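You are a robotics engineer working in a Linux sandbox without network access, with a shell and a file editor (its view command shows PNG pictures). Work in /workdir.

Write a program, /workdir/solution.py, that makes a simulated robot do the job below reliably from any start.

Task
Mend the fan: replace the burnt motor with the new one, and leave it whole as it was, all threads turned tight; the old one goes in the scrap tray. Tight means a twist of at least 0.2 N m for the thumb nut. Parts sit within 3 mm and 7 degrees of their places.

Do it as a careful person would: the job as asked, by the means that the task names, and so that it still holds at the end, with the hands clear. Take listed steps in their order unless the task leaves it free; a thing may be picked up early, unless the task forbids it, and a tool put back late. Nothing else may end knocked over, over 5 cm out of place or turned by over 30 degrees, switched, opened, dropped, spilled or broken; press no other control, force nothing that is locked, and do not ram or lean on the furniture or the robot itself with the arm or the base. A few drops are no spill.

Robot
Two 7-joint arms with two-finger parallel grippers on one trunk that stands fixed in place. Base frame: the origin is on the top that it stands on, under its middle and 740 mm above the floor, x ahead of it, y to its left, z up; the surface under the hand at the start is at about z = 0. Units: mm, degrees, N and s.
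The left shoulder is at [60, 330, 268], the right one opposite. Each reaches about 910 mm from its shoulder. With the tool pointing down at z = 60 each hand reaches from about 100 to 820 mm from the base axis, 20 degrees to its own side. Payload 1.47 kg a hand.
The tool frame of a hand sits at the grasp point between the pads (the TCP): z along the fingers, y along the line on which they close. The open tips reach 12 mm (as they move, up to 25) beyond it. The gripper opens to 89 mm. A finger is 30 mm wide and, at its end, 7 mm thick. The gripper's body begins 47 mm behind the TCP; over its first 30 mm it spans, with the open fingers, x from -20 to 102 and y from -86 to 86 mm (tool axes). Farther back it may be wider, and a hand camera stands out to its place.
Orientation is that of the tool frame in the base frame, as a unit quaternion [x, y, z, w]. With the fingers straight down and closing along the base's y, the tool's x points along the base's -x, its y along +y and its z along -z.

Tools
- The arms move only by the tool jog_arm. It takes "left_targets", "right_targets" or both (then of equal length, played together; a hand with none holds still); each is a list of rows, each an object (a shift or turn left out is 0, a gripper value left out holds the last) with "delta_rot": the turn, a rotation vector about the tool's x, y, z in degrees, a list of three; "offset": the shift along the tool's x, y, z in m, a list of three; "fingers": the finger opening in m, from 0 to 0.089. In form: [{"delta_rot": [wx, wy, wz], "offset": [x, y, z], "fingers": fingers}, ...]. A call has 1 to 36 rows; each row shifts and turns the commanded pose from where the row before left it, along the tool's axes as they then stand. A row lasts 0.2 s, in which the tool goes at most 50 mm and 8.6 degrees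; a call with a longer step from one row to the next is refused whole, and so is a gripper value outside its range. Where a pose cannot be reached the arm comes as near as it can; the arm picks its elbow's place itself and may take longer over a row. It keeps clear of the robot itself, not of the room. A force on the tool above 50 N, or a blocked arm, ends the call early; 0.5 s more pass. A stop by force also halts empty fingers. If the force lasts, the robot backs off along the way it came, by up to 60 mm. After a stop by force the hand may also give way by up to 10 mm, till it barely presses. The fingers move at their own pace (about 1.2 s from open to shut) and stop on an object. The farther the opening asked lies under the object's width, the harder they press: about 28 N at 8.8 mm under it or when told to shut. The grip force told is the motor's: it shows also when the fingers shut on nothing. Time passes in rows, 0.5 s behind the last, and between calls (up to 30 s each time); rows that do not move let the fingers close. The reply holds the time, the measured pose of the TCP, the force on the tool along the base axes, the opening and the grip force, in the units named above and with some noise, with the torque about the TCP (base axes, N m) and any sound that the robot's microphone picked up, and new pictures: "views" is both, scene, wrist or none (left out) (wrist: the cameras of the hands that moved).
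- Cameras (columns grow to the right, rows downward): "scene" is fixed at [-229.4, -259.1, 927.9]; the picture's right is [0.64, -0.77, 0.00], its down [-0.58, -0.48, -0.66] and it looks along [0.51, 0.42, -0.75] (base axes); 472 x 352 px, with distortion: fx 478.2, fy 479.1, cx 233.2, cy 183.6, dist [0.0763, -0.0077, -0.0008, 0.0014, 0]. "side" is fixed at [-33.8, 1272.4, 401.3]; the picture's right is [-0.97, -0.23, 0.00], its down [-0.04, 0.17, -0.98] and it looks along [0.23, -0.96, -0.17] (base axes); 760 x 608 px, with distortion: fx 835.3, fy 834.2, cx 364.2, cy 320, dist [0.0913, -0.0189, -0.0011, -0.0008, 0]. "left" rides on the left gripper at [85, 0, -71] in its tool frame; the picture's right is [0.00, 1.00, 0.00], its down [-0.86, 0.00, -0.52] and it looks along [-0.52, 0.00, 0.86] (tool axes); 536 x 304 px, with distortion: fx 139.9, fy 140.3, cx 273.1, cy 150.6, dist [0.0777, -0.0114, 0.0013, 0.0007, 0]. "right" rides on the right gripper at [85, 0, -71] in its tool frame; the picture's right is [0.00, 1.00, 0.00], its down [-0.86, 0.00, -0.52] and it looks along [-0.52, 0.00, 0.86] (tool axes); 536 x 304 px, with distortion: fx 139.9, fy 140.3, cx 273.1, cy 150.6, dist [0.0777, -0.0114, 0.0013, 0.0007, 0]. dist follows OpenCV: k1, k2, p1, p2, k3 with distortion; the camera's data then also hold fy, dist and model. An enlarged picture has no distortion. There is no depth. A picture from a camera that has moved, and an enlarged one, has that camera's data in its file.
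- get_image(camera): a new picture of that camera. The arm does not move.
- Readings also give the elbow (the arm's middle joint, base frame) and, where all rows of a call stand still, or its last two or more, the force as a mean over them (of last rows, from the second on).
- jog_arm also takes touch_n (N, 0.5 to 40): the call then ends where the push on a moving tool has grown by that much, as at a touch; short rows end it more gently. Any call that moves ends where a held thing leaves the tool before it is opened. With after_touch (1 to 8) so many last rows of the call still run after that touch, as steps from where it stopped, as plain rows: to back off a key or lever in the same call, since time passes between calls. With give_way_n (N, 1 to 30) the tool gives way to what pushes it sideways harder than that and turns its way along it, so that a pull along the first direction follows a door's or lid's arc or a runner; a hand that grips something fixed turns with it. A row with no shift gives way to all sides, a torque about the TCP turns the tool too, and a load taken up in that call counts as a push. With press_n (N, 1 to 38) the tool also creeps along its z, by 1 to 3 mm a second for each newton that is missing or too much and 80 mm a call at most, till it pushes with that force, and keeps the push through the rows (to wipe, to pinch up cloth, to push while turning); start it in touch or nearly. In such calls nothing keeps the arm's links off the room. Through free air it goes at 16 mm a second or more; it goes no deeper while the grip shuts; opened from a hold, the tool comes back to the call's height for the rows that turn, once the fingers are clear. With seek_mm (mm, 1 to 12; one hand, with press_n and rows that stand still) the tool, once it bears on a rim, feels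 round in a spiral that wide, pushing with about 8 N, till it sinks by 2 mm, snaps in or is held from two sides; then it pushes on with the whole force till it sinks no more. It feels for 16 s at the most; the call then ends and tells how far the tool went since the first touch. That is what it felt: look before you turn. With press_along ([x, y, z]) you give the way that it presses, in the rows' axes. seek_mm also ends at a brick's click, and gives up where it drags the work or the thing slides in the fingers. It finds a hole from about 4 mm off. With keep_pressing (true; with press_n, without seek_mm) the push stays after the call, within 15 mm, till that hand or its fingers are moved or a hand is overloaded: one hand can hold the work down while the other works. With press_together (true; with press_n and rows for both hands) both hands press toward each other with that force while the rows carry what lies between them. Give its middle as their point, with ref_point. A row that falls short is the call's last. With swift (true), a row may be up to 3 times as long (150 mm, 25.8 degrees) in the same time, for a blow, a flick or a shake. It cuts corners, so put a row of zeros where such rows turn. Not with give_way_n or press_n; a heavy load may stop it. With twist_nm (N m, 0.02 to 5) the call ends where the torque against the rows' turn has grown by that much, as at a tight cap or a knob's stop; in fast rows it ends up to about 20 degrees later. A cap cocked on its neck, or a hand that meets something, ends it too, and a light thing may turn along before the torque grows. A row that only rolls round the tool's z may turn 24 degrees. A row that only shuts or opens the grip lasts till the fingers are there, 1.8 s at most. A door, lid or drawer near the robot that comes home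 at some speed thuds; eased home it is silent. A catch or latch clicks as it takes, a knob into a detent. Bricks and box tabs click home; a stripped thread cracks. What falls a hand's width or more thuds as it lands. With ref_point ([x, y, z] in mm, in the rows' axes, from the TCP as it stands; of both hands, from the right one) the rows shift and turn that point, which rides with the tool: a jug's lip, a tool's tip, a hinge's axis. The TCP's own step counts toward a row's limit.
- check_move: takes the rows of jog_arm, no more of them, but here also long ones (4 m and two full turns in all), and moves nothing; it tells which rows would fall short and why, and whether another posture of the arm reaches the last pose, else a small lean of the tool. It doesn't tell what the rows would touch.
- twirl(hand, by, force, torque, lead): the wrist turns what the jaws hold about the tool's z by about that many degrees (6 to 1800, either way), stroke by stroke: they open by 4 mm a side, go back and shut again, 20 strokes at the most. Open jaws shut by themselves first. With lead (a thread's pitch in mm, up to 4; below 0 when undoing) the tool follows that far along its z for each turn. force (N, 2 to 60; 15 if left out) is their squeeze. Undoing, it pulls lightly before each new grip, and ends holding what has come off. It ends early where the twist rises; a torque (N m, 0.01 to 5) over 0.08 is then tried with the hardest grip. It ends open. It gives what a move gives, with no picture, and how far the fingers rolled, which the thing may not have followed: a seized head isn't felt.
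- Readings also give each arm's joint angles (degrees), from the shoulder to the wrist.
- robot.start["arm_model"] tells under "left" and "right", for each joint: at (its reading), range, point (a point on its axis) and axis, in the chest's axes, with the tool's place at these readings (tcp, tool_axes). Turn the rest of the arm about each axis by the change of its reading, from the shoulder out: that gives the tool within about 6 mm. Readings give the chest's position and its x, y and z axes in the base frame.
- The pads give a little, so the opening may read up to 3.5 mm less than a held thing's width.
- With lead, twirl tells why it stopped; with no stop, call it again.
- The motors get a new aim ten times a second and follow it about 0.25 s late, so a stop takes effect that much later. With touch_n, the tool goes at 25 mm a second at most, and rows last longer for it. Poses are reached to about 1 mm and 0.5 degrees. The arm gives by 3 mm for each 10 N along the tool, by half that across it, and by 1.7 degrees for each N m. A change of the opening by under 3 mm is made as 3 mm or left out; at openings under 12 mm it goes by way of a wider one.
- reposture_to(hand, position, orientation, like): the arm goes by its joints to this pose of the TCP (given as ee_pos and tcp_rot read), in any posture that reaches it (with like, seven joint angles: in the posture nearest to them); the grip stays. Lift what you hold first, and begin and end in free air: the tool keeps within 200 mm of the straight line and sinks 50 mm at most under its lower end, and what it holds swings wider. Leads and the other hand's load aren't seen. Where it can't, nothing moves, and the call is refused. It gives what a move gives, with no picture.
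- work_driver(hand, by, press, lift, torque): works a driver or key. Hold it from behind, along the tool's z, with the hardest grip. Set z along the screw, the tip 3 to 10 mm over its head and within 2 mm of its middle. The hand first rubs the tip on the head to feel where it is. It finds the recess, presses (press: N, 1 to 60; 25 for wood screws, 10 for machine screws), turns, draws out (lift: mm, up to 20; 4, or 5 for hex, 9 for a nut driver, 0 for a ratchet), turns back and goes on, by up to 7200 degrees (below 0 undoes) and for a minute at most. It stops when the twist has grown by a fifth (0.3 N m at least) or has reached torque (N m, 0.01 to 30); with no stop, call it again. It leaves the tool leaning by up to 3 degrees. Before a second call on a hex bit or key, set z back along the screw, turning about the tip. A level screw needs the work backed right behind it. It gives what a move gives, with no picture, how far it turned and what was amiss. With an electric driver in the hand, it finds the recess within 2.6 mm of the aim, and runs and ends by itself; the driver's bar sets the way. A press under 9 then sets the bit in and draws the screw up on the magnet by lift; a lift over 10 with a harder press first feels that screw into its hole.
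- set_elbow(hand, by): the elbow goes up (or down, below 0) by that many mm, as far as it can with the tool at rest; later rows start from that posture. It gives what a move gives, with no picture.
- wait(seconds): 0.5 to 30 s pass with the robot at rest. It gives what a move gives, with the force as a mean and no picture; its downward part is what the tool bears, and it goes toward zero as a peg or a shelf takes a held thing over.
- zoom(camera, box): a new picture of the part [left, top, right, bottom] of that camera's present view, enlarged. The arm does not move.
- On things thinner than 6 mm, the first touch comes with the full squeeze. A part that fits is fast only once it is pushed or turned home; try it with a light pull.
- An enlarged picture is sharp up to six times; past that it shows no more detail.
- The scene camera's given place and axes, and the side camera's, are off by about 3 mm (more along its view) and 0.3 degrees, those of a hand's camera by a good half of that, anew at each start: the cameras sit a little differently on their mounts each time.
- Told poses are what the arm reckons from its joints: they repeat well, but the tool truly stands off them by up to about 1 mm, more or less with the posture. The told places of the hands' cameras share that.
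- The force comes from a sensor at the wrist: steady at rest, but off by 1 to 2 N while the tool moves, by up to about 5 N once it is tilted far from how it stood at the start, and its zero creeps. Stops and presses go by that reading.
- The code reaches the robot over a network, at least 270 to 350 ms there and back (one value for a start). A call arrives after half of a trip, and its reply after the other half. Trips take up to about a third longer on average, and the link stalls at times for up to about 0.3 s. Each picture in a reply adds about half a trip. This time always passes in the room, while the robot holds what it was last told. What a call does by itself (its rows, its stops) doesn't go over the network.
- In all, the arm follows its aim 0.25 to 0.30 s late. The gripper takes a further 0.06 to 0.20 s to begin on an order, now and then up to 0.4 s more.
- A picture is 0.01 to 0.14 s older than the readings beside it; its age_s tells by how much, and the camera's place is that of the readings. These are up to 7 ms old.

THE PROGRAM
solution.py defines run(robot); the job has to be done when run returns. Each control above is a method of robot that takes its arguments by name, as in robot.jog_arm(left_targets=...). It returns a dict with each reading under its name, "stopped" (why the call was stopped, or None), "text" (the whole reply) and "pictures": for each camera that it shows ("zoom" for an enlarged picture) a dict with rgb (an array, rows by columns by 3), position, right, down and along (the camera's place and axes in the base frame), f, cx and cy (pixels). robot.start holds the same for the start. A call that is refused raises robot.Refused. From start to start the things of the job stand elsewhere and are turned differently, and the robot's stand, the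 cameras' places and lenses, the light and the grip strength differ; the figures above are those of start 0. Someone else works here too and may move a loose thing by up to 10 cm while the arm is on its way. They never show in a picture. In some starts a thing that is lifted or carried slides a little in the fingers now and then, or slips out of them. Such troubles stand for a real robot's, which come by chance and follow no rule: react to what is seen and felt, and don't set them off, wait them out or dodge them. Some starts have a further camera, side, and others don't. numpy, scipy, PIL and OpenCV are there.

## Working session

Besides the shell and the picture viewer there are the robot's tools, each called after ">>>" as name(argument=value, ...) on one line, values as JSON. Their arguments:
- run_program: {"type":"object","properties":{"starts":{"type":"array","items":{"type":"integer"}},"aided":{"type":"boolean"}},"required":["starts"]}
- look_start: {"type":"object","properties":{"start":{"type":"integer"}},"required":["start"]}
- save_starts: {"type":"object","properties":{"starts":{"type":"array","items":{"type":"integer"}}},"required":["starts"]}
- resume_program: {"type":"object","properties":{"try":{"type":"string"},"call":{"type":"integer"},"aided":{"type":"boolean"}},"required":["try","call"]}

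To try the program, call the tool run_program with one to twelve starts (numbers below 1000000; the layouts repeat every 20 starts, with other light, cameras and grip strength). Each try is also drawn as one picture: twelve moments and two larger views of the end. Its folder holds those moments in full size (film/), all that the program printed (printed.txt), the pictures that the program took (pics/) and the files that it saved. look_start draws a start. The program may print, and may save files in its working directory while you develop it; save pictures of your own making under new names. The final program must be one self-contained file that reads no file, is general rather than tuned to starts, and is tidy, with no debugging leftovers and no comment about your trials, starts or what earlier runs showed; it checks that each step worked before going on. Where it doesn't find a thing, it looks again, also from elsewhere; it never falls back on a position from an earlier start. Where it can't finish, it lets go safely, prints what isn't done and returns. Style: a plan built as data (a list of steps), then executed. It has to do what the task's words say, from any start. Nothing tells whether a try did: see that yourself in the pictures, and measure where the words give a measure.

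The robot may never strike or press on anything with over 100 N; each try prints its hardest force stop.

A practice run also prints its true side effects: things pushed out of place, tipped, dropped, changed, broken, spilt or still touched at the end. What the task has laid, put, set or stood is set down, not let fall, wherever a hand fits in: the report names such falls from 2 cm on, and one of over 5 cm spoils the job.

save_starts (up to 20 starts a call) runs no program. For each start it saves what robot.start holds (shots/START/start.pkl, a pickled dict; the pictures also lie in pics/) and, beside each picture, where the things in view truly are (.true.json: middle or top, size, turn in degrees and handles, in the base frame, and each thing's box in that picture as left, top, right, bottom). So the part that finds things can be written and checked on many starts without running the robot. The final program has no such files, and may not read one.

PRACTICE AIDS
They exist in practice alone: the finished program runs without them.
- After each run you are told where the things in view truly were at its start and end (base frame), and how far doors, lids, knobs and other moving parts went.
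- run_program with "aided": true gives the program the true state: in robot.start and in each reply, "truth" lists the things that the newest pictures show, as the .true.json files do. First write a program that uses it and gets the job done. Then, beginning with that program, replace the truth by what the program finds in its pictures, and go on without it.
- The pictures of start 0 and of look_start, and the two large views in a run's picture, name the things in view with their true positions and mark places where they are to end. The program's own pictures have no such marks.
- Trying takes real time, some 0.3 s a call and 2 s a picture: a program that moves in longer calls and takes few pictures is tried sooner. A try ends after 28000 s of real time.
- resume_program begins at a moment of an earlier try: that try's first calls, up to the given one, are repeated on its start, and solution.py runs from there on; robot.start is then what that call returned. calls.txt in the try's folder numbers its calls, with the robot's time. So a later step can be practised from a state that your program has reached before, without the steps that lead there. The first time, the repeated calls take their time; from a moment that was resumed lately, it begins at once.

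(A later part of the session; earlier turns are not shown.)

```bash
cd /workdir && cat src/a_geometry.py src/b_shapes.py
```

```text
"""Mend the fan: take it apart, swap the burnt motor for the new one and build it up again.

Everything is found with the hand cameras, by matching simple solid models of the parts to the
pictures.  Lengths are in mm, angles in degrees and forces in N; poses are in the base frame
unless said otherwise.  The job itself is the list PLAN at the end of this file.
"""
from contextlib import suppress
from dataclasses import dataclass, replace
from functools import lru_cache
from itertools import chain, islice, product
from operator import itemgetter

import cv2
import numpy as np
from scipy.ndimage import distance_transform_edt, maximum_filter1d
from scipy.spatial.transform import Rotation


# ------------------------------------------------------------------------------------ geometry

def wrap(angle, period=360.0):
    return (angle + period / 2) % period - period / 2


def unit(vectors):
    return vectors / np.maximum(np.linalg.norm(vectors, axis=-1, keepdims=True), 1e-9)


def ramp(value, low, high):
    return np.clip((value - low) / (high - low), 0, 1)


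def spin(*rotation_vector):
    return Rotation.from_rotvec(rotation_vector, degrees=True).as_matrix()


class Pose:
    """A place t and a turn R.  Multiplying chains two poses; calling one moves points."""

    def __init__(self, t=(0, 0, 0), R=np.eye(3)):
        self.t, self.R = np.array(t, float), R

    def __mul__(self, other):
        return Pose(self(other.t), self.R @ other.R)

    def __call__(self, points):
        return np.asarray(points, float) @ self.R.T + self.t

    @property
    def inverse(self):
        return Pose(-self.t @ self.R, self.R.T)

    @property
    def yaw(self):
        return np.degrees(np.arctan2(self.R[1, 0] - self.R[0, 1], self.R[0, 0] + self.R[1, 1]))

    @property
    def lean(self):
        return np.degrees(np.arccos(np.clip(self.R[2, 2], -1, 1)))

    @property
    def heading(self):
        """The way that the z axis leans to."""
        return np.degrees(np.arctan2(self.R[1, 2], self.R[0, 2]))

    def shifted(self, shift):
        return Pose(self.t + shift, self.R)

    def raised(self, height):
        return self.shifted([0, 0, height])

    def at_height(self, z):
        return self.raised(z - self.t[2])

    def turn_to(self, other):
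        """The rotation vector, in this pose's own axes, that turns it like the other."""
        return Rotation.from_matrix(self.R.T @ other.R).as_rotvec(degrees=True)

    def towards(self, other, share):
        return Pose(self.t + share * (other.t - self.t), self.R @ spin(*share * self.turn_to(other)))


def upright(x=0.0, y=0.0, z=0.0, yaw=0.0):
    return Pose([x, y, z], spin(0, 0, yaw))


def leaning(point, heading, lean):
    return Pose(point, spin(0, 0, heading) @ spin(0, lean, 0))


def hand_down(point, yaw, tilt=0.0):
    """A tool pose with the fingers down and the camera on the side that yaw points to.

    A positive tilt leans the hand away from the camera's side, so that the camera rises.
    """
    return Pose(point, spin(0, 0, yaw) @ np.diag([1.0, -1, -1]) @ spin(0, tilt, 0))


def circle(radius, z, x=0.0, y=0.0, count=24):
    angles = np.linspace(0, 2 * np.pi, count + 1)
    return np.stack([x + radius * np.cos(angles), y + radius * np.sin(angles), z + 0 * angles], 1)


def rectangle(x0, x1, y0, y1, z):
    return np.array([[x0, y0, z], [x1, y0, z], [x1, y1, z], [x0, y1, z], [x0, y0, z]], float)


def along(line, spacing):
    """Evenly spread points on a line of corners, and the line's direction at each."""
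    line = np.asarray(line, float)
    steps = np.diff(line, axis=0)
    run = np.r_[0, np.cumsum(np.linalg.norm(steps, axis=1))]
    count = int(run[-1] / spacing + 0.77)
    at = (np.arange(count) + 0.5) * run[-1] / max(count, 1)
    piece = np.searchsorted(run, at) - 1
    directions = unit(steps[piece])
    return line[piece] + directions * (at - run[piece])[:, None], directions


def dots(line, spacing):
    return along(line, spacing)[0]


def around(points, count):
    """The points repeated count times round the z axis."""
    return [upright(yaw=360 * k / count)(points) for k in range(count)]


class Shape:
    """A body made of upright cylinders (x, y, radius, z0, z1) and boxes (x0, x1, y0, y1, z0, z1).

    Further edges come as lines of corners, and thin rods as (line, radius).  Colours names
    points at which a picture should show a colour.  The body looks the same again after a
    turn by period about its z axis.
    """

    def __init__(self, cylinders=(), boxes=(), lines=(), rods=(), colours=None, period=360, spacing=3.0):
        self.cylinders = np.array(cylinders, float).reshape(-1, 5)
        self.boxes = np.array(boxes, float).reshape(-1, 3, 2)
        self.colours = {name: np.vstack(points) for name, points in (colours or {}).items()}
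        self.period = period
        lines, rods = list(lines), list(rods)
        for x, y, radius, z0, z1 in cylinders:
            lines += [circle(radius, z, x, y, 60) for z in (z0, z1)]
            rods.append(([[x, y, z0], [x, y, z1]], radius))
        for x0, x1, y0, y1, z0, z1 in boxes:
            lines += [rectangle(x0, x1, y0, y1, z) for z in (z0, z1)]
            lines += [[[x, y, z0], [x, y, z1]] for x in (x0, x1) for y in (y0, y1)]
        edges = [(line, 0) for line in lines] + [(line, side * radius) for line, radius in rods for side in (-1, 1)]
        samples = [(*along(line, spacing), offset) for line, offset in edges]
        self.points = np.vstack([points for points, _, _ in samples])
        self.tangents = np.vstack([tangents for _, tangents, _ in samples])
        self.offsets = np.hstack([np.full(len(points), offset) for points, _, offset in samples])
        self.low, self.high = self.points.min(0), self.points.max(0)
        self.middle = (self.low + self.high) / 2
        self.size = np.linalg.norm(self.points - self.middle, axis=1).max()
        self.radius = np.linalg.norm(self.points[:, :2], axis=1).max()

    def lowest(self, pose):
        return pose(self.points)[:, 2].min()

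    def outline(self, eye):
        """The edge points as they lie when seen from eye."""
        return self.points + self.offsets[:, None] * unit(np.cross(self.tangents, eye - self.points))

    def hides(self, points, eye, skin=0.25):
        """Which points cannot be seen from eye, because the body is in the way."""
        start, ray = points[:, None], (eye - points)[:, None] + 1e-7
        ends = (self.boxes + [skin, -skin] - start[..., None]) / ray[..., None]
        boxed = np.maximum(ends.min(-1).max(-1), 0) < np.minimum(ends.max(-1).min(-1), 1)
        ends = (self.cylinders[:, 3:] + [skin, -skin] - start[..., 2:]) / ray[..., 2:]
        off, flat = start[..., :2] - self.cylinders[:, :2], ray[..., :2]
        speed = (flat ** 2).sum(-1)
        nearest = -(off * flat).sum(-1) / speed
        half = np.sqrt(np.maximum(0, nearest ** 2 - ((off ** 2).sum(-1) - (self.cylinders[:, 2] - skin) ** 2) / speed))
        enter = np.maximum(np.maximum(nearest - half, ends.min(-1)), 0)
        leave = np.minimum(np.minimum(nearest + half, ends.max(-1)), 1)
        return boxed.any(1) | (enter < leave).any(1)

    def distance(self, points):
        """How far each of the points is from the body."""
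        at = points[..., None, :]
        outside = np.maximum(0, np.maximum(self.boxes[..., 0] - at, at - self.boxes[..., 1]))
        across = np.linalg.norm(at[..., :2] - self.cylinders[:, :2], axis=-1) - self.cylinders[:, 2]
        beyond = np.maximum(self.cylinders[:, 3] - at[..., 2], at[..., 2] - self.cylinders[:, 4])
        return np.minimum(np.linalg.norm(outside, axis=-1).min(-1, initial=np.inf),
                          np.hypot(np.maximum(across, 0), np.maximum(beyond, 0)).min(-1, initial=np.inf))


def gap(movers, obstacles, enough=25.0):
    """The least distance between two lists of (shape, pose), told only up to enough."""
    least = enough
    for pair in product(movers, obstacles):
        for (solid, place), (other, other_place) in (pair, pair[::-1]):
            if np.linalg.norm(place(solid.middle) - other_place(other.middle)) < solid.size + other.size + least:
                points = (place.inverse * other_place)(other.points)
                near = ((points > solid.low - least) & (points < solid.high + least)).all(1)
                least = solid.distance(points[near]).min(initial=least)
    return least


# -------------------------------------------------------------------------------------- shapes
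# Each shape has its origin under its axis.  The motor's coil lies towards x, in the fan too.

CORNERS = list(product((-70, 70), repeat=2))
STUDS = (-54, 54)
THREAD = 6          # mm, and as many turns, from where a nut takes to where it is tight
TIGHT = 0.2         # N m
BLADE = [(9.2, 1.8, 15.1), (24.5, 5.4, 15.1), (42.2, 12.2, 15.5), (50.9, 10.7, 15.5), (55.2, 1.5, 15.2),
         (54.4, -9.6, 8.1), (51.3, -19.5, 2.1), (44.2, -27.4, 1.4), (34.5, -27.3, 1.2), (18.8, -15.9, 1.0),
         (6.9, -6.4, 0.9)]

FRAME = Shape(
    cylinders=[(x, y, *part) for x, y in CORNERS for part in ((5.35, 6, 98), (3, 98, 105))]
    + [(0, y, *part) for y in STUDS for part in ((5.8, 6, 49), (3, 49, 65))] + [(0, 0, 13, 6, 12)],
    boxes=[(-83.8, 83.8, -83.8, 83.8, 0, 5.6)],
    colours={"solid": [dots(rectangle(-79, 79, -79, 79, 6), 20), circle(35, 6, count=6)],
             "mat": [dots(rectangle(-91, 91, -91, 91, 6), 23)]},
    period=90, spacing=4)
GUARD = Shape(
    cylinders=[(x, y, 7.35, 0, 12.1) for x, y in CORNERS] + [(0, 0, 15.9, 8.9, 24.6)],
    rods=[(circle(radius, 10.6, count=60), 1.3) for radius in (28, 41, 54, 67)]
    + [(spoke, 2.55) for spoke in around([[12, 12, 10.6], [64, 64, 10.6]], 4)],
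    colours={"solid": [circle(4, 12, x, y, 4) for x, y in CORNERS] + [circle(12, 24, count=8)],
             "mat": [circle(84, 12, count=4), circle(47, 12, count=4)] + around([[84, 56, 12], [56, 84, 12]], 4)},
    period=90, spacing=4)
WHEEL = Shape(
    cylinders=[(0, 0, 8.95, 0, 29.4)], lines=around(BLADE, 5),
    colours={"solid": around([[22, -5, 9], [40, 6, 9], [50, 0, 9], [47, -16, 9], [37, -19, 9]], 5),
             "mat": around([[42, 22, 9], [62, 0, 9], [59, -17, 9]], 5)},
    period=72, spacing=2.5)
NUT = Shape(
    cylinders=[(0, 0, 12.45, 6.4, 16.5), (0, 0, 6.5, 0, 6.4)], lines=[circle(3.3, z) for z in (0, 16.5)],
    colours={"brass": [circle(9, 16, count=10)], "mat": [circle(17, 16, count=10)]},
    period=1, spacing=1.5)
BRIDGE = Shape(
    boxes=[(-16.7, 16.7, -65.6, 65.6, 9.9, 12.5), (-16.7, -15.3, -59, 59, 0, 9.9), (15.3, 16.7, -59, 59, 0, 9.9)],
    lines=[circle(10.4, 12.5)] + [circle(3.65, 12.5, 0, y) for y in STUDS],
    colours={"solid": [dots(rectangle(-13, 13, -62, 62, 12), 13)], "mat": [dots(rectangle(-22, 22, -71, 71, 12), 15)]},
    period=180, spacing=2.5)
GROMMET = Shape(
    cylinders=[(0, 0, 12.3, 0, 10.2), (0, 0, 9.5, 10.2, 14.8)], lines=[circle(7.5, 14.8)],
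    colours={"dark": [circle(10, 10, count=10)], "mat": [circle(17, 10, count=10)]},
    period=1, spacing=1.5)
BURNT_MOTOR, NEW_MOTOR = (Shape(
    cylinders=[(0, 0, 10.7, 24.8, 30.9), (0, 0, 7, 30.9, 38.4), (0, 0, 1.96, 38.4, 81.2)],
    boxes=[(-21.5, 42, -23, 23, 8.8, 24.8), (23.9, 48.5, -15.7, 15.7, 1, 35.1)],
    colours={coil: [dots(rectangle(27, 45, -12, 12, 34), 8)], "solid": [dots(rectangle(-17, 20, -19, 19, 24), 12)],
             "mat": [dots(rectangle(-28, 58, -30, 30, 24), 15)]},
    spacing=2.5) for coil in ("dark", "blue"))
TRAY = Shape(
    boxes=[(x - 1.1, x + 1.1, -69, 69, 0, 33) for x in (-63, 63)] + [(-62, 62, -73, 73, 0, 3.5)]
    + [(-58, 58, y - 1.1, y + 1.1, 0, 33) for y in (-73.5, 73.5)],
    colours={"red": [dots(rectangle(-58, 58, -68, 68, 33), 18)], "mat": [dots(rectangle(-72, 72, -82, 82, 33), 20)]},
    period=180, spacing=6)
LEAFLET = Shape(
    boxes=[(0.575 * z - 97, 97, -212, 212, z, z + 22) for z in range(0, 264, 22)],
    colours={"solid": [dots([[-91, -205, 10], [-91, 205, 10]], 25)]
             + [[[0.575 * z - 97, y, z] for y in (-203, 203)] for z in (10, 60, 60, 120, 120)],
             "mat": [dots([[-105, -205, 0], [-105, 205, 0]], 25)]
             + [[[0.575 * z - 97, y, z] for y in (-222, 222)] for z in (10, 60, 60, 120, 120)]},
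    spacing=25)
COLUMNS = Shape(cylinders=[(60, y, *part) for y in (-330, 330) for part in ((70, 0, 40), (80, 40, 330))], spacing=20)
MAST = Shape(
    cylinders=[(0, 0, 52, 0, 70)],
    boxes=[(-40, 75, -32, 32, 65, 115)]
    + [(-z / 4 - 20, 45 - z / 4, -25, 25, z, z + 100) for z in range(110, 800, 100)],
    spacing=20)


@lru_cache(maxsize=None)
def gripper(opening):
    """The fingers and the gripper's body, in the tool frame."""
    tip = np.interp(opening, [0, 24, 50, 70, 89], [24, 25, 22.8, 18.5, 12.2])
    finger = [(15.5, 7, tip - 8, tip), (15.5, 13, -18, tip - 8), (8, 24, -30, -12), (8, 52, -50, -28)]
    return Shape(boxes=[(-24, 37, -51, 51, -150, -47)]
                 + [(-half, half, *sorted((side * opening / 2, side * (opening / 2 + thick))), z0, z1)
                    for half, thick, z0, z1 in finger for side in (-1, 1)], spacing=8)


WRIST = Shape(cylinders=[(0, 0, 52, -300, -150)], boxes=[(76, 108, -14, 14, -98, -63), (37, 92, -10, 10, -150, -85)],
              spacing=15)


@dataclass
class Handling:
    """A kind of grip on a part."""
    width: float                # of the part between the fingers
    point: tuple                # (x, z) on the part, which the finger tips go to or pass by depth
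    yaws: tuple = tuple(range(0, 360, 30))      # that the hand may have on the part
    tilts: tuple = (0,)
    depth: float = 0.0
    makeshift: bool = False     # only good for putting the part down somewhere better


@dataclass
class Grip:
    pose: Pose                  # of the part, in the tool frame
    width: float
    makeshift: bool
    short: float                # by how much the fingers stay short of their place, to keep off the ground

    @property
    def opening(self):
        return self.width + 12

    @property
    def fingers(self):
        return gripper(round(self.width))

    def tool(self, place):
        """The tool's pose when the part is at this place."""
        return place * self.pose.inverse


@dataclass(eq=False)
class Thing:
    name: str
    shape: Shape
    handlings: tuple = ()
    seat: Pose = None           # its place in the fan, in the frame's axes
    lead: float = 0.0           # how far above its seat it can first meet the fan
    place: str = "fan"          # or "table", "hand", "tray", "lost", or "astray" when it lies anyhow
    pose: Pose = None
    tumbles: str = None         # the colour to look for, if it is small and may land any way up
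    soft: bool = False          # it loses its shape in the grip
    tight: bool = False         # the fan has to be held down to get it off
    sweep: float = 0.0          # how far the hand rolls to either side, to work its thread
    turns: float = 0.0          # how far it is on its thread

    def grips(self):
        """The grips that can be had on the part as it lies now."""
        for handling in self.handlings:
            (x, z), fingers = handling.point, gripper(round(handling.width))
            for yaw, tilt in product(handling.yaws, handling.tilts):
                tool = self.pose * hand_down([x, 0, z], yaw, tilt) * Pose([0, 0, handling.depth - fingers.high[2]])
                if tool.lean > 134 and not (handling.makeshift and self.place == "fan"):
                    short = max(0, max(0, self.shape.lowest(self.pose)) + 1.8 - fingers.lowest(tool))
                    grip = Grip(tool.raised(short).inverse * self.pose, handling.width,
                                handling.makeshift or self.place == "astray", short)
                    if short < handling.depth + 1 and self.rests(grip):
                        yield grip

    def rests(self, grip):
        """The poses at the origin in which a grip can set the part down, the most upright first."""
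        rests = []
        for lean in (0, 100, -100, 180) if self.tumbles else (0,):
            rest = Pose(R=spin(*lean * unit(grip.pose.R[1] * [1, 1, 0])))
            tool = grip.tool(rest)
            if -38 < np.degrees(np.arctan2(tool.R[2, 0], -tool.R[2, 2])) < 72:
                rests.append(rest.raised(max(0, -self.shape.lowest(rest), -grip.fingers.lowest(tool))))
        return rests


def list_things():
    any_way, aslant = tuple(range(-180, 180, 10)), (0, -20, 20, -35, 35)
    motor = (Handling(46, (14, 15), yaws=(0, 180), tilts=(0, -20, 20)),
             Handling(70, (13.5, 12), yaws=(-90, 90), tilts=(0, -20, 20)),
             Handling(4, (0, 50), tilts=aslant, makeshift=True))
    grommet = Handling(24.8, (0, 2)), Handling(24.8, (0, 5), tilts=any_way, depth=8, makeshift=True)
    bridge = (Handling(34, (0, 5), yaws=(-90, 90)),
              Handling(34, (0, 5), yaws=(-90, 90), tilts=aslant, depth=3, makeshift=True))
    nut = (Handling(24.8, (0, 3), yaws=tuple(range(0, 360, 60))),
           Handling(24.8, (0, 11.5), tilts=any_way, depth=8, makeshift=True))
    things = [
        Thing("frame", FRAME, place="table"), Thing("tray", TRAY, place="table"),
        Thing("leaflet", LEAFLET, place="table"),
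        Thing("new motor", NEW_MOTOR, motor, upright(z=6), 10, place="table"),
        Thing("burnt motor", BURNT_MOTOR, motor, upright(z=6), 10),
        Thing("grommet", GROMMET, grommet, upright(z=38), 50, tumbles="dark", soft=True),
        Thing("bridge", BRIDGE, bridge, upright(z=40), 48),
        *(Thing(name, NUT, nut, upright(0, y, 52), 14, tumbles="brass", sweep=88, turns=THREAD)
          for name, y in zip(("first nut", "second nut"), STUDS)),
        Thing("wheel", WHEEL, (Handling(18, (0, 19.5)),), upright(z=70), 19),
        Thing("guard", GUARD, (Handling(32, (0, 14)),), upright(z=98), 9, tight=True)]
    return {thing.name: thing for thing in things}
```

```bash
cd /workdir && cat src/c_vision.py
```

```text
# -------------------------------------------------------------------------------------- vision

class View:
    """A picture with its camera.  Mount corrects the camera's told place (mm) and turn (degrees)."""

    def __init__(self, picture, mount=np.zeros(6), fingers=()):
        self.told = Pose(picture["position"], np.array([picture[k] for k in ("right", "down", "along")], float).T)
        self.focal = np.array([picture["f"], picture.get("fy") or picture["f"]])
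        self.centre = np.array([picture["cx"], picture["cy"]])
        self.distortion = picture.get("dist")
        self.rgb = np.asarray(picture["rgb"], np.float32)
        self.fingers = list(fingers)
        self.remount(mount)
        smooth = cv2.GaussianBlur(np.sqrt(self.rgb + 6), (0, 0), 0.9)
        self.slopes = [cv2.Sobel(smooth, -1, 1, 0) / 8, cv2.Sobel(smooth, -1, 0, 1) / 8]
        self.grain = max(0.04, float(np.median(np.linalg.norm(self.slopes[0], axis=2))))

    def remount(self, mount):
        self.camera = self.told * Pose(mount[:3], spin(*mount[3:]))
        self.eye = self.camera.t

    def project(self, points):
        local = self.camera.inverse(points)
        depth = np.maximum(local[..., 2], 1.0)
        x, y = local[..., 0] / depth, local[..., 1] / depth
        if self.distortion is not None:
            k1, k2, p1, p2 = self.distortion[:4]
            r2 = np.minimum(x * x + y * y, 5.0)
            gain = 1 + k1 * r2 + k2 * r2 * r2
            x, y = (x * gain + 2 * p1 * x * y + p2 * (r2 + 2 * x * x),
                    y * gain + 2 * p2 * x * y + p1 * (r2 + 2 * y * y))
        return np.stack([x, y], -1) * self.focal + self.centre

    def shows(self, pixels):
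        return ((pixels > 2) & (pixels < np.array(self.rgb.shape[1::-1]) - 3)).all(-1)

    @staticmethod
    def sample(image, pixels, outside=0.0):
        return cv2.remap(image, pixels.astype(np.float32), None, cv2.INTER_LINEAR, borderValue=outside)

    @lru_cache(maxsize=12)
    def colour(self, name):
        """How surely each pixel has the named colour, from 0 to 1; shadows hardly change it."""
        r, g, b = np.log(cv2.GaussianBlur(self.rgb, (0, 0), 0.8) + 8).transpose(2, 0, 1)
        mat = ramp(2 * g - r - b, 0.12, 0.22) * ramp(g - r, 0.0, 0.08)
        if name == "dark":
            return (1 - mat) * ramp(np.percentile(g, 70) - g, 0.5, 0.9).astype(np.float32)
        return {"mat": mat,
                "blue": ramp(b - r, 0.2, 0.45) * ramp(b - g, 0.06, 0.2),
                "red": ramp(r - g, 0.6, 1.0),
                "brass": ramp(np.minimum(r, g) - b, 0.2, 0.45) * ramp(g - r, -0.6, -0.4)}[name]

    def edges(self, shape, pose, others=()):
        """The visible edge points of a shape, their pixels, their normals in the picture, and
        by how many pixels each edge moves along its normal for a mm along each base axis."""
        points, tangents = pose(shape.outline(pose.inverse(self.eye))), shape.tangents @ pose.R.T
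        pixels = self.project(points)
        seen = self.shows(pixels)
        for body, place in [(shape, pose), *others, *self.fingers]:
            seen[seen] = ~body.hides(place.inverse(points[seen]), place.inverse(self.eye))
        points, pixels = points[seen], pixels[seen]
        normals = unit(self.project(points + 0.1 * tangents[seen]) - pixels)[:, ::-1] * [1, -1]
        gains = [((self.project(points + 0.1 * axis) - pixels) * normals).sum(1) * 10 for axis in np.eye(3)]
        return points, pixels, normals, np.stack(gains, 1)

    def profiles(self, pixels, normals, reach):
        """The strength, from 0 to 1, of edges with these normals, up to reach pixels to each side."""
        if not len(pixels):
            return np.zeros((0, 2 * reach + 1))
        track = pixels[:, None] + np.arange(-reach, reach + 1)[:, None] * normals[:, None]
        by_x, by_y = (self.sample(slope, track) for slope in self.slopes)
        nx, ny = normals[:, 0, None, None], normals[:, 1, None, None]
        strength = np.linalg.norm(by_x * nx + by_y * ny, axis=2) - 0.5 * np.linalg.norm(by_y * nx - by_x * ny, axis=2)
        strength = np.maximum(0, strength - self.grain)
        return strength / (strength + 0.25 + 2 * self.grain)

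    def nearest_edges(self, pixels, normals, reach=4):
        """How far along its normal the likeliest edge lies from each pixel, and its weight."""
        profiles = self.profiles(pixels, normals, reach + 1)
        before, here, after = profiles[:, :-2], profiles[:, 1:-1], profiles[:, 2:]
        offsets = np.arange(-reach, reach + 1) + (after - before) / np.maximum(4 * here - 2 * (before + after), 1e-6)
        weights = np.where((here > before) & (here >= after), here ** 2 / (1 + (offsets / (reach / 3)) ** 2) ** 2, 0)
        best = np.arange(len(pixels)), weights.argmax(1)
        return np.clip(offsets[best], -reach, reach), weights[best]

    def hits(self, shape, pose, others, changes):
        """For each of many small changes of a pose, the strength that the picture has at each visible edge."""
        points, pixels, normals, gains = self.edges(shape, pose, others)
        if not len(points):
            return np.zeros((len(changes), 0))
        shifts = changes @ leverage(points, gains, pose(shape.middle)).T
        reach = int(min(np.abs(shifts).max(), 90)) + 1
        profiles = maximum_filter1d(self.profiles(pixels, normals, reach), 1 + 2 * int(shifts.std() / 6), axis=1)
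        return profiles[np.arange(len(points)), np.clip(np.rint(shifts).astype(int), -reach, reach) + reach]


def moved(pose, change, pivot):
    """The pose shifted by change[:3] and turned about pivot by change[3:], both in base axes."""
    turn = spin(*change[3:])
    return Pose(pivot + change[:3] + turn @ (pose.t - pivot), turn @ pose.R)


def leverage(points, gains, pivot):
    """Pixels of edge movement for each mm of shift and each degree of turn about pivot."""
    return np.hstack([gains, np.radians(np.cross(points - pivot, gains))])


def matches(views, shape, pose, others, reach=4):
    """For each visible edge point in the views: its leverage, and the offset and weight of the picture's edge."""
    found = []
    for view in views:
        points, pixels, normals, gains = view.edges(shape, pose, others)
        found.append((leverage(points, gains, pose(shape.middle)), *view.nearest_edges(pixels, normals, reach)))
    return [np.concatenate(column) for column in zip(*found)]


def fit(views, shape, guess, play, others=(), axes=np.eye(3)):
    """Lay a shape on the edges in some views.  Play is how far it may shift along and turn about the
    given axes from the guess.  Returns its pose and the share of its visible edges that agree."""
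    pose, pivot = guess, guess(shape.middle)
    scale = np.kron(np.eye(2), axes) * play
    trials = np.random.default_rng(0).uniform(-1, 1, (2500, 6))
    trials[0] = state = np.zeros(6)
    for spread in (1, 0.5, 0.2):
        hits = np.hstack([view.hits(shape, pose, others, spread * trials @ scale.T) for view in views])
        if hits.shape[1] < 12:
            return guess, 0.0
        scores = hits.mean(1) * (1 - 0.04 * ((state + spread * trials) ** 2)[:, np.nonzero(play)[0]].mean(1))
        state = state + spread * trials[scores.argmax()]
        pose = moved(guess, scale @ state, pivot)
    for reach in (6, 5, 4, 4, 3, 3):
        rows, offsets, weights = matches(views, shape, pose, others, reach)
        rows = rows @ scale
        weighted = rows.T * weights * 60 / max(len(rows), 60)
        state = state + np.linalg.solve(weighted @ rows + np.eye(6), weighted @ offsets - state)
        pose = moved(guess, scale @ state, pivot)
    agreed = agreement(views, shape, pose, others)
    return pose, agreed.sum() / max(len(agreed), 20)


def agreement(views, shape, pose, others):
    """For each visible edge point of a shape, how surely the picture has an edge there, from 0 to 1."""
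    return ramp(matches(views, shape, pose, others)[2], 0.02, 0.1)


def likeness(view, shape, pose):
    """How well a picture has the colours of a shape that stands on the bare mat, from 0 to 1."""
    score = 1.0
    for name, points in shape.colours.items():
        found = view.sample(view.colour("mat" if name == "solid" else name), view.project(pose(points))[None]).mean()
        score *= 1 - found if name == "solid" else found
    return float(score)


def calibrate(views, shape, pose):
    """Work out a hand camera's mount from views of one thing that stands on the table.
    Returns the mount and the thing's pose."""
    doubt = np.array([2, 2, 2, 0.2, 0.2, 0.2, 50, 50, 0.3, 0.05, 0.05, 20])
    starts = [fit([view], shape, pose, [5, 5, 0, 0, 0, 2])[0] for view in views]
    state = np.zeros(12)
    for round_ in range(10):
        normal, pull = np.eye(12), -state
        place = moved(pose, (doubt * state)[6:], pose.t)
        for view, start in zip(views, starts):
            matched = start if round_ == 0 else place
            points, pixels, normals, gains = view.edges(shape, matched)
            offsets, weights = view.nearest_edges(pixels, normals)
            offsets = offsets + ((points - place(matched.inverse(points))) * gains).sum(1)
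            by_camera = -leverage(points, gains, view.eye) @ np.kron(np.eye(2), view.camera.R)
            rows = np.hstack([by_camera, leverage(points, gains, pose.t)]) * doubt
            weighted = rows.T * weights * 100 / max(len(points), 100)
            normal, pull = normal + weighted @ rows, pull + weighted @ offsets
        state = state + np.linalg.solve(normal, pull)
        for view in views:
            view.remount((doubt * state)[:6])
    return (doubt * state)[:6], moved(pose, (doubt * state)[6:], pose.t)


class Chart:
    """The colours that some views show, laid out on a grid over the table at any height."""

    def __init__(self, views, low, high, cell):
        self.views, self.low, self.cell, self.layers = views, np.array(low, float), cell, {}
        axes = [np.arange(a, b, cell) for a, b in zip(low, high)]
        self.grid = np.stack(np.meshgrid(*axes, indexing="ij"), -1)

    def layer(self, name, z):
        """Bare mat counts where any view shows it, behind or under a cell; 'solid' is where
        none shows it behind.  Unseen cells are 0."""
        if (name, z) not in self.layers:
            points = np.dstack([self.grid, np.full(self.grid.shape[:2], z)])
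            colour = "mat" if name == "solid" else name
            found = np.max([v.sample(v.colour(colour), v.project(points), -1.0) for v in self.views], 0)
            found = np.where(found < 0, 0, 1 - found if name == "solid" else found)
            self.layers[name, z] = np.maximum(found, self.layer(name, 0)) if name == "mat" and z else found
        return self.layers[name, z]

    def lookup(self, layer, points):
        cells = np.clip(np.rint((points[:, :2] - self.low) / self.cell).astype(int), 0, np.array(layer.shape) - 1)
        return layer[tuple(cells.T)]

    def search(self, shape, z=0.0, count=3):
        """The likeliest poses of a shape that stands upright at height z, as (score, pose)."""
        margin = int(max(np.abs(p[:, :2]).max() for p in shape.colours.values()) * 1.5 / self.cell) + 1
        rows, columns = self.grid.shape[:2]
        padded = {(name, h): np.pad(self.layer(name, z + h), margin)
                  for name, points in shape.colours.items() for h in set(points[:, 2])}
        best, best_yaw = np.zeros((2, rows, columns))
        for yaw in np.arange(0, shape.period, max(3.0, np.degrees(1.5 * self.cell / shape.radius))):
            score = 1.0
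            for name, points in shape.colours.items():
                cells = margin + np.rint(upright(yaw=yaw)(points)[:, :2] / self.cell).astype(int)
                score = score * sum(padded[name, h][i:i + rows, j:j + columns]
                                    for (i, j), h in zip(cells, points[:, 2])) / len(points)
            best_yaw[score > best] = yaw
            best = np.maximum(best, score)
        best, found = cv2.GaussianBlur(best, (0, 0), 1.0), []
        for _ in range(count):
            cell = np.unravel_index(best.argmax(), best.shape)
            found.append((float(best[cell]), upright(*self.grid[cell], z, best_yaw[cell])))
            best[np.linalg.norm(self.grid - self.grid[cell], axis=2) < shape.radius] = 0
        return found

    def patches(self, name, count=12):
        """The likeliest middles of small things of some colour, at any height, as (score, point)."""
        heights, scores, found = np.arange(6, 110, 6), [], []
        for z in heights:
            points = np.dstack([self.grid, np.full(self.grid.shape[:2], z)])
            layers = [view.sample(view.colour(name), view.project(points)) for view in self.views]
            layers = [np.subtract(*(cv2.GaussianBlur(layer, (0, 0), blur / self.cell) for blur in (5, 16)))
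                      for layer in layers]
            scores.append(np.sort(layers, 0)[-2:].mean(0) - z / 2000)
        best, best_height = np.max(scores, 0), heights[np.argmax(scores, 0)]
        for _ in range(count):
            cell = np.unravel_index(best.argmax(), best.shape)
            found.append((float(best[cell]), np.r_[self.grid[cell], best_height[cell]]))
            best[np.linalg.norm(self.grid - self.grid[cell], axis=2) < 18] = 0
        return found
```

```bash
cd /workdir && cat src/d_arm.py src/e_room.py
```

```text
# ---------------------------------------------------------------------------------------- arms

class Trouble(Exception):
    """A step did not go as planned."""


class Refused(Trouble):
    """The robot would not make a move, or had to take it back."""


class Slipped(Trouble):
    """The part has left the fingers."""


class Moved(Trouble):
    """A thing is no longer where it was seen."""


class Link:
    """The robot and its latest readings."""

    def __init__(self, robot):
        self.robot, self.readings = robot, dict(robot.start)

    def call(self, control, **arguments):
        try:
            reply = getattr(self.robot, control)(**arguments)
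        except self.robot.Refused as refusal:
            raise Refused(str(refusal)) from refusal
        self.readings.update(reply)
        return reply


class Arm:
    GIVE = np.array([0.15, 0.15, 0.3])      # mm for each newton, along the tool's axes
    RADII = np.array([56] * 14 + [25, 35])  # of the balls of the skeleton
    HAND = np.arange(16) > 10               # which of those make up the hand

    def __init__(self, link, side):
        start = link.robot.start
        self.link, self.side, self.outward = link, side, 1 if side == "left" else -1
        model, chest = start["arm_model"][side], Pose(start["chest position"], np.array(start["chest axes"]).T)
        self.zero, self.limits = np.array(model["at"]), np.array(model["range"])
        self.pivots, self.axes = chest(model["point"]), unit(np.array(model["axis"]) @ chest.R.T)
        self.tool = chest * Pose(model["tcp"], np.array(model["tool_axes"]).T)
        self.shoulder = self.pivots[0]
        self.lens = View(start["pictures"][side], fingers=[(gripper(round(self.opening)), self.pose)])
        self.lens_tool = self.pose
        self.mount = np.zeros(6)
        self.aim = self.pose
        self.load = self.grip = None        # the thing held, and how
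        self.station = None                 # the joints and the pose in which it waits, while it does
        self.way_back = []                  # while it holds the fan down: the poses by which it came

    def read(self, name):
        return np.array(self.link.readings[f"{self.side}_{name}"], float)

    @property
    def pose(self):
        return Pose(self.read("ee_pos"), Rotation.from_quat(self.read("tcp_rot")).as_matrix())

    @property
    def joints(self):
        return self.read("joint angles")

    @property
    def force(self):
        return self.read("contact_force")

    @property
    def twist(self):
        """The torque in N m with which the hand turns a thing clockwise, seen from above."""
        return self.read("ft_torque")[2]

    @property
    def opening(self):
        return float(self.read("grip_width"))

    @property
    def holds(self):
        return 0.3 * self.grip.width < self.opening < self.grip.width + 4 and self.read("gripper_force") > 3

    def bodies(self, pose):
        """The hand, with what it carries, as (shape, pose) for a pose of the tool."""
        hand = [(gripper(round(self.opening)), pose), (WRIST, pose)]
        return hand + ([(self.load.shape, pose * self.grip.pose)] if self.load else [])

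    # Kinematics: each of these works on many postures at once.

    def forward(self, joints):
        """The joints' places and axes, and the tool's place and turn."""
        R, t = np.tile(np.eye(3), (len(joints), 1, 1)), np.zeros((len(joints), 3))
        places, axes = [], []
        for pivot, axis, angles in zip(self.pivots, self.axes, (joints - self.zero).T):
            places.append(R @ pivot + t)
            axes.append(R @ axis)
            turn = Rotation.from_rotvec(axes[-1] * angles[:, None], degrees=True).as_matrix()
            R, t = turn @ R, np.einsum("nij,nj->ni", turn, t - places[-1]) + places[-1]
        return np.stack(places, 1), np.stack(axes, 1), R @ self.tool.t + t, R @ self.tool.R

    def solve(self, joints, goal, free=np.ones(7)):
        """Bring the tool to goal by the least joint movement; also tells which postures get there."""
        for _ in range(20):
            places, axes, t, R = self.forward(joints)
            error = np.hstack([goal.t - t, 250 * Rotation.from_matrix(goal.R @ R.transpose(0, 2, 1)).as_rotvec()])
            reached = np.linalg.norm(error, axis=1) < 1.5
            if reached.all():
                break
            J = np.concatenate([np.cross(axes, t[:, None] - places), 250 * axes], 2) * free[:, None]
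            step = (J @ np.linalg.solve(J.transpose(0, 2, 1) @ J + 100 * np.eye(6), error[..., None]))[..., 0]
            joints = joints + np.degrees(step / np.maximum(1, np.abs(step).max(1, keepdims=True) / 0.35))
        return joints, reached

    def postures(self, goal):
        """Postures that reach goal, with the elbow swung to either side."""
        rolls = (0,) if goal.lean > 165 else (-70, 0, 70)
        joints = np.array([[0, -20, swing, 130, roll, 60, 0.0] for roll in rolls for swing in range(-75, 76, 15)])
        _, axes, t, _ = self.forward(joints)
        bearings = [np.arctan2(p[..., 1] - self.shoulder[1], p[..., 0] - self.shoulder[0]) for p in (goal.t, t)]
        joints[:, 0] = np.degrees(bearings[0] - bearings[1]) * axes[:, 0, 2]
        _, axes, _, R = self.forward(joints)
        roll = R.transpose(0, 2, 1) @ goal.R
        joints[:, 6] = (np.degrees(np.arctan2(roll[:, 1, 0] - roll[:, 0, 1], roll[:, 0, 0] + roll[:, 1, 1]))
                        * (axes[:, 6] * R[:, :, 2]).sum(1))
        joints, reached = self.solve(joints, goal, free=np.array([1, 1, 0, 1, 1, 1, 1]))
        return wrap(joints[reached] - self.limits.mean(1)) + self.limits.mean(1)

    def tool_poses(self, joints):
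        return [Pose(t, R) for t, R in zip(*self.forward(joints)[2:])]

    def skeleton(self, joints):
        """The middles of balls that cover the arm, from the shoulder out to the fingers."""
        places, axes, t, R = self.forward(joints)
        shoulder, elbow, wrist = places[:, 1], places[:, 3], places[:, 5]
        upper, back, out = places[:, 2] - shoulder, self.outward * axes[:, 4], self.outward * axes
        return np.stack([shoulder + share * upper - bulge * out[:, 1]
                         for share, bulge in ((0, 0), (0, 78), (0.3, 60), (0.6, 10))]
                        + [elbow, elbow + 70 * out[:, 3], wrist + 255 * back + 35 * out[:, 3], wrist + 170 * back]
                        + [wrist + 85 * back + 25 * out[:, 5], wrist + 45 * out[:, 5], wrist]
                        + [t + R @ [x, 0, z] for x, z in ((0, -260), (0, -170), (0, -80), (92, -80), (0, 0))], 1)

    # Moves

    def command(self, control, **arguments):
        """A call that moves this arm; checks afterwards that the load is still there."""
        self.station = None
        reply = self.link.call(control, **arguments)
        if reply["stopped"]:
            self.aim = self.pose
        if self.load and not self.holds:
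            self.link.call("jog_arm", **{f"{self.side}_targets": [{}] * 4})     # the fingers may yet get a hold
        if self.load and not self.holds:
            thing, self.load, self.aim = self.load, None, self.pose
            thing.place, thing.pose = "lost", self.pose * self.grip.pose
            raise Slipped(f"the {thing.name} slipped out of the fingers")
        return reply

    def jog(self, rows, **options):
        return self.command("jog_arm", **{f"{self.side}_targets": rows}, **options)

    def rows(self, goal, step, turn=8.0):
        """The rows that lead to goal.  They are rounded as the robot takes them, so each one
        makes up for what the ones before it left out."""
        count = int(max(np.linalg.norm(goal.t - self.aim.t) / step, np.linalg.norm(self.aim.turn_to(goal)) / turn)) + 1
        rows, at = [], self.aim
        for k in range(count):
            ahead = self.aim.towards(goal, (k + 1) / count)
            shift, roll = at.inverse(ahead.t).round(1), at.turn_to(ahead).round(1)
            rows.append({"offset": (shift / 1000).round(4).tolist(), "delta_rot": roll.tolist()})
            at = at * Pose(shift, spin(*roll))
        return rows, at

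    def move(self, goal, step=40.0, turn=8.0, touch=None, twist=None):
        """Go in a straight line.  With touch or twist, stop at that force or torque, and tell
        whether it was felt."""
        start, (rows, self.aim) = self.aim, self.rows(goal, step, turn)
        limit = {"touch_n": touch} if touch else {"twist_nm": twist} if twist else {}
        for first in range(0, len(rows), 36):
            stopped = self.jog(rows[first:first + 36], **limit)["stopped"]
            if stopped and (not limit or any(word in stopped for word in ("blocked", "its limit", "left the tool"))):
                raise Trouble(f"the {self.side} arm was stopped: {stopped}")
            if stopped:
                whole, done = (np.r_[pose.t - start.t, start.turn_to(pose)] for pose in (goal, self.pose))
                self.aim = start.towards(goal, done @ whole / (whole @ whole))
                return True
        return False

    def settle(self, goal):
        """Go to a pose in free air and correct what is left."""
        self.move(goal)
        for _ in range(2):
            if np.linalg.norm(self.pose.t - goal.t) < 1.3 and np.linalg.norm(self.pose.turn_to(goal)) < 0.8:
                return
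            self.aim = self.pose
            self.move(goal)
        if np.linalg.norm(self.pose.t - goal.t) > 3:
            raise Trouble(f"the {self.side} hand did not get to its place")

    def can_move(self, goal):
        rows = self.rows(goal, 30)[0][:36]
        return "fall short" not in self.link.call("check_move", **{f"{self.side}_targets": rows})["text"]

    def swing(self, goal, joints):
        """Go to a pose by the joints.  If something is in the way, come back."""
        for pose, like in ((goal, joints), (self.pose, self.joints)):
            if not self.command("reposture_to", hand=self.side, position=pose.t.tolist(), like=like.tolist(),
                                orientation=Rotation.from_matrix(pose.R).as_quat().tolist())["stopped"]:
                self.aim = pose
                break
        if self.aim is not goal:
            raise Refused(f"something is in the {self.side} arm's way")

    def set_fingers(self, opening):
        if abs(opening - self.opening) > 2:
            self.jog([{"fingers": opening / 1000}, {}])

    def push(self, force, rounds=5, until=None):
        """Bear on what the hand touches till the force on the tool is this one (base axes).
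        Ends early, and says so, when the sound named by until is heard."""
        for _ in range(rounds):
            missing = force - self.force
            if np.linalg.norm(missing) < 1 + 0.05 * np.linalg.norm(force):
                break
            self.move(self.aim.shifted(-self.aim.R @ (0.9 * self.GIVE * (missing @ self.aim.R))), step=2.5)
            if until and until in self.link.readings["text"]:
                return True
        return False

    def seek(self):
        """Press the load down lightly and feel round for the place where it sinks in."""
        self.jog([{}, {}], press_n=8, seek_mm=4, press_along=(-self.pose.R[2]).tolist())
        self.aim = self.pose.shifted(-self.pose.R @ (self.GIVE * (self.force @ self.pose.R)))

    def look(self, points=None, margin=0.0):
        """A picture from this hand, enlarged to the points and margin mm round them."""
        if points is None:
            picture = self.link.call("get_image", camera=self.side)["pictures"][self.side]
        else:
            points = np.vstack([points + [x, y, 0] for x, y in product((-margin, margin), repeat=2)])
            pixels = self.lens.project((self.lens_tool * self.pose.inverse)(points))
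            full = np.array(self.lens.rgb.shape[1::-1])
            low, high = np.clip(pixels.min(0), 0, full), np.clip(pixels.max(0), 0, full)
            size = np.clip(high - low, full / 6, full)
            low = np.clip((low + high - size) / 2, 0, full - size)
            box = [int(edge) for edge in (*low, *(low + size))]
            picture = self.link.call("zoom", camera=self.side, box=box)["pictures"]["zoom"]
        return View(picture, self.mount, [(gripper(round(self.opening)), self.pose)])


# ------------------------------------------------------------------------------------ planning

HOVER = 205     # the TCP's height at which a hand and its load pass over the fan
HIGH = 380      # and over the leaflet
DETOUR = 25     # the cost of having to put a part down and take it again
first = itemgetter(0)

# Ways for shut fingers to bear on the frame's plate from the side, below the guard: the place (x, y) on the
# plate, the hand's swing away from straight out, and its tilt.
HOLDS = [(42, 68, -15, 55), (42, 72, -30, 63), (42, 66, 15, 55), (36, 68, 0, -38), (40, 73, 15, -38)]


def above(pose):
    return pose.at_height(max(HOVER, pose.t[2]))


def drawn(tool, distance):
    """A tool pose drawn back upwards, as straight up as the gap between the fingers leads."""
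    closing = tool.R[:, 1]
    return tool.shifted(distance * unit([0, 0, 1] - closing[2] * closing))


class Room:
    """What stands round the arms, and the choice of postures and ways that keep clear of it."""

    def __init__(self, arms, things):
        self.arms, self.things = arms, things
        self.low, self.high = np.array([-600.0, -500, 0]), np.array([630.0, 500, 2000])     # no wall within these
        self.failures = []          # (arm, tool pose) that have not worked in the present step

    def other(self, arm):
        return self.arms[arm is self.arms[0]]

    def note(self, thing, pose):
        """Keep a thing's pose; the parts in the fan go with its frame."""
        thing.pose = pose
        for part in self.things.values():
            if part.place == "fan" and self.things["frame"].pose:
                part.pose = self.seat(part)

    def seat(self, part):
        return self.things["frame"].pose * part.seat

    def bodies(self, *but):
        return [(thing.shape, thing.pose) for thing in self.things.values()
                if thing.pose and thing.place not in ("hand", "lost") and thing not in but]

    def station(self, arm):
        """The joints and the pose in which an arm waits while the other one works."""
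        return arm.station or self.rest_station(arm)

    def rest_station(self, arm):
        """Out of the other arm's way: as far aside as the wall allows, with the shoulder's bulge to the rear."""
        end = self.high[1] if arm.outward > 0 else -self.low[1]
        aside = np.degrees(np.arcsin(np.clip((end - abs(arm.shoulder[1]) - 150) / 470, 0, 0.6)))
        joints = np.array([100, 0, -100 - aside, 90, 0, 90, 50])
        return joints, arm.tool_poses(joints[None])[0]

    def obstacles(self, arm, *but):
        hand = self.station(self.other(arm))[1]
        return self.bodies(*but) + [(MAST, Pose()), (COLUMNS, Pose()), (gripper(0), hand), (WRIST, hand)]

    def elbow_room(self, arm, joints, beside):
        """How many mm each posture has to spare towards the walls, the table, the mast, the leaflet,
        the arm's own shoulder and the other arm, whose joints are beside."""
        balls, radii, hand, leaflet = arm.skeleton(joints), arm.RADII, arm.HAND, self.things["leaflet"].pose
        walls = np.minimum(balls - self.low, self.high - balls) - radii[:, None]
        room = np.minimum(MAST.distance(balls) - radii, walls[..., 2])
        if leaflet:
            room = np.minimum(room, LEAFLET.distance(leaflet.inverse(balls)) - radii)
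        own = (np.linalg.norm(balls[:, :, None] - balls[:, None, :4], axis=3).min(2) - radii - radii[0])[:, hand]
        apart = np.linalg.norm(balls[:, :, None] - self.other(arm).skeleton(beside[None])[0], axis=3)
        apart = (apart - radii - radii[:, None])[:, ~np.outer(hand, hand)]
        return np.hstack([walls[..., :2].min(2) - 10, room[:, ~hand] - 10, own, apart - 22]).min(1)

    def strain(self, arm, joints):
        """How awkward each posture is; infinite where it must not be taken."""
        slack = np.minimum(joints - arm.limits[:, 0], arm.limits[:, 1] - joints)
        slack = np.column_stack([slack, joints[:, 3] - 35, joints[:, 5] - 8])
        spare = self.elbow_room(arm, joints, self.station(self.other(arm))[0])
        cost = 5 * (ramp(-slack, -25, -5) ** 2).sum(1) + 4 * ramp(-spare, -40, 0) ** 2 + (joints[:, 2] / 50) ** 2
        return np.where((slack.min(1) < 5) | (spare < 0), np.inf, cost)

    def postures(self, arm, poses):
        """Postures for the last of some poses that a hand passes through, and the strain of that way."""
        joints = arm.postures(poses[0])
        costs = np.zeros(len(joints))
        for pose in poses if len(joints) else ():
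            joints, reached = arm.solve(joints, pose)
            costs = np.where(reached, costs + 2 * self.strain(arm, joints) / len(poses), np.inf)
        return joints, costs

    def cost(self, arm, poses, opening, but=None):
        """How ill it suits an arm to work at the first of these poses, coming by way of the others."""
        cost = sum(20.0 for failed, pose in self.failures if failed is arm
                   and np.linalg.norm(pose.t - poses[0].t) + np.linalg.norm(pose.turn_to(poses[0])) < 15)
        obstacles = self.obstacles(arm, but)
        for pose in poses:
            hand = [(gripper(round(opening)), pose), (WRIST, pose)]
            gaps = np.array([gap(hand, [obstacle]) for obstacle in obstacles])
            if gaps.min() < (1.5 if pose.t[2] < poses[0].t[2] + 30 else 6):
                return np.inf
            cost += 16 * ((1 - gaps / 25) ** 2).sum() / max(len(poses), 2)
        return cost + self.postures(arm, poses)[1].min(initial=np.inf)

    def way(self, part, place, grip):
        """The poses that a hand takes with a part at some place; the last is the one above, where it arrives."""
        tool = grip.tool(place)
        rolls = (part.sweep, -part.sweep) if part.sweep and np.linalg.norm(place.t - self.seat(part).t) < 1 else ()
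        return [tool, *(tool * upright(yaw=roll) for roll in rolls),
                *(drawn(tool, distance) for distance in (20, 45) if grip.makeshift), above(drawn(tool, 45))]

    def best_place(self, part, places, arm, grip, for_later=False):
        """The (cost, place) at which an arm best holds a part; the places come in order of liking.
        A part that is left there for later should also be easy to fetch."""
        best = (np.inf, None)
        for rank, place in enumerate(places):
            if rank / 20 + 4 < best[0]:
                cost = (rank / 20 + np.linalg.norm(place.t - arm.shoulder) / 300
                        + self.cost(arm, self.way(part, place, grip), grip.opening, part))
                if for_later and cost < best[0]:
                    left = replace(part, pose=place, place="table")
                    cost += np.clip(self.best_grip(left, [self.seat(part)])[0] - 20, 0, 2 * DETOUR)
                best = min(best, (cost, place), key=first)
        return best

    def best_grip(self, part, onward=(), arms=None):
        """The (cost, arm, grip) with which a part is best taken and brought to one of the onward places."""
        options = [(1.5 * DETOUR * grip.makeshift + grip.short / 2 + part.rests(grip)[0].lean / 3 + grip.width / 12
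                    + (180 - grip.tool(part.pose).lean) / 5 + bool(arm.station), arm, grip)
                   for grip in part.grips() for arm in arms or self.arms]
        best = (np.inf, None, None)
        for cost, arm, grip in sorted(options, key=first):
            if cost + 1 < best[0]:
                cost += self.best_place(part, [part.pose], arm, grip)[0]
                if cost < best[0] and onward and not grip.makeshift:
                    cost += min(DETOUR, self.best_place(part, onward, arm, grip)[0])
                best = min(best, (cost, arm, grip), key=first)
        return best

    def best_hold(self, part):
        """The arm that best holds the frame's plate down while the other pulls a part, and the poses
        of its way there in the frame's axes."""
        frame, holds = self.things["frame"], []
        for (x, y, swing, tilt), mirror, side in product(HOLDS, (-1, 1), range(0, 360, 90)):
            out = upright(yaw=mirror * swing)([0, 1, 0])
            tool = hand_down([mirror * x, y, 6], mirror * swing - 90 * np.sign(tilt), tilt)
            tool = tool * Pose([15 * np.sign(tilt), 0, -24])
            way = [upright(yaw=side) * tool.shifted(out * far).raised(up) for far, up in ((0, 0), (42, 36), (48, 170))]
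            poses = [frame.pose * pose for pose in way]
            if poses[-1].t[0] > frame.pose.t[0] - 100:      # not from between the fan and the trunk
                holds += [(self.cost(arm, poses, 0, frame) + max(0, y - 68), arm, way) for arm in self.arms]
        best = (np.inf,)
        for cost, arm, way in sorted(holds, key=first):
            if cost + 3 < best[0]:
                joints, costs = self.postures(arm, [frame.pose * pose for pose in way + way[:1]])
                station, arm.station = arm.station, (joints[costs.argmin()], frame.pose * way[0])
                cost += self.best_grip(part, arms=[self.other(arm)])[0]
                arm.station, best = station, min(best, (cost, arm, way), key=first)
        if best[0] == np.inf:
            raise Trouble("no hand can hold the fan down")
        return best[1:]

    # Travel

    def is_clear(self, arm, start, end, ends):
        """Whether the arm can go evenly by its joints from one posture to another.  Next to one of
        the ends of its whole route, the way may be as tight as it is there."""
        joints = np.linspace(start, end, int(np.abs((end - start) / [4, 4, 4, 4, 8, 8, 12]).max()) + 3)
        other, given = self.other(arm), [k for k in (0, -1) if np.allclose(joints[k], ends[k])]
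        poses, spare = arm.tool_poses(joints), self.elbow_room(arm, joints, other.joints)
        heights, leans = np.array([(pose.t[2], pose.lean) for pose in poses]).T
        if (spare.min() < spare[given].min(initial=0) - 3 or heights.min() < min(heights[[0, -1]]) - 40
                or arm.load and leans.min() < min(135, *leans[[0, -1]] - 10)):
            return False
        obstacles = self.bodies() + [(MAST, Pose()), (COLUMNS, Pose())] + other.bodies(other.pose)
        least = min((gap(arm.bodies(poses[k]), obstacles, 20) for k in given), default=20) - 3
        return all(gap(arm.bodies(pose), obstacles) > least for pose in poses)

    def routes(self, arm, end):
        """Clear chains of postures from the present one to end: direct, lifted, or by some detour."""
        start = arm.joints
        ends = np.array([start, end])
        low = arm.tool_poses(ends)
        high = [pose.at_height(max(pose.t[2], HIGH)) for pose in low]
        up, down = (arm.solve(joints[None], pose)[0][0] for joints, pose in zip(ends, high))
        halfway = []
        for (a, b), joints in ((low, ends.mean(0)[None]), (high, (up + down)[None] / 2)):
            halfway.append(arm.solve(joints, Pose((a.t + b.t) / 2, arm.tool_poses(joints)[0].R))[0][0])
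        detours = np.random.default_rng(0).normal(size=(200, 7)) * [40, 25, 20, 20, 25, 10, 0]
        detours = (up + down) / 2 + detours * np.linspace(0.3, 1.5, 200)[:, None]
        up, down = [up] * self.is_clear(arm, start, up, ends), [down] * self.is_clear(arm, down, end, ends)
        for vias in ([], halfway[:1], up, down, up + down, *(up + [via] + down for via in (halfway[1], *detours))):
            stops = [start, *vias, end]
            legs = list(zip(stops, stops[1:]))
            longest_first = sorted(legs, key=lambda leg: -np.ptp(leg, 0).max())
            if (all((arm.limits[:, 0] + 5 < via).all() and (via < arm.limits[:, 1] - 5).all() for via in vias)
                    and all(self.is_clear(arm, a, b, ends) for a, b in longest_first)):
                yield np.vstack([np.linspace(a, b, int(np.abs(b - a)[:6].max() / 75) + 2)[1:] for a, b in legs])

    def take_posture(self, arm, end, pose):
        """Bring an arm into a posture with this tool pose, and tell whether there was a way."""
        for attempt in range(4):
            steps = next(islice(self.routes(arm, end), attempt * attempt, None), None)
            if steps is None:
                break
            steps = steps[np.r_[np.abs(np.diff(steps, axis=0)).max(1) > 2, True]]
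            with suppress(Refused):
                for goal, joints in zip(arm.tool_poses(steps)[:-1] + [pose], steps):
                    arm.swing(goal, joints)
                return True
        return False

    def go(self, arm, *poses):
        """Bring a hand through free air to the last of these poses, in a posture that suits them all."""
        joints, costs = self.postures(arm, poses)
        costs = costs + np.abs(joints - arm.joints)[:, :6].sum(1) / 200
        choices = np.argsort(costs)[:min(4, np.isfinite(costs).sum())]
        if not any(self.take_posture(arm, joints[choice], poses[-1]) for choice in choices):
            raise Trouble(f"the {arm.side} arm has no clear way")

    def travel(self, arm, *poses):
        """The same, after putting the other arm out of the way."""
        self.rest(self.other(arm))
        self.go(arm, *poses)

    def rest(self, arm):
        if not arm.station:
            if not self.take_posture(arm, *self.rest_station(arm)):
                raise Trouble(f"the {arm.side} arm has no clear way to its rest")
            arm.station = arm.joints, arm.pose
```

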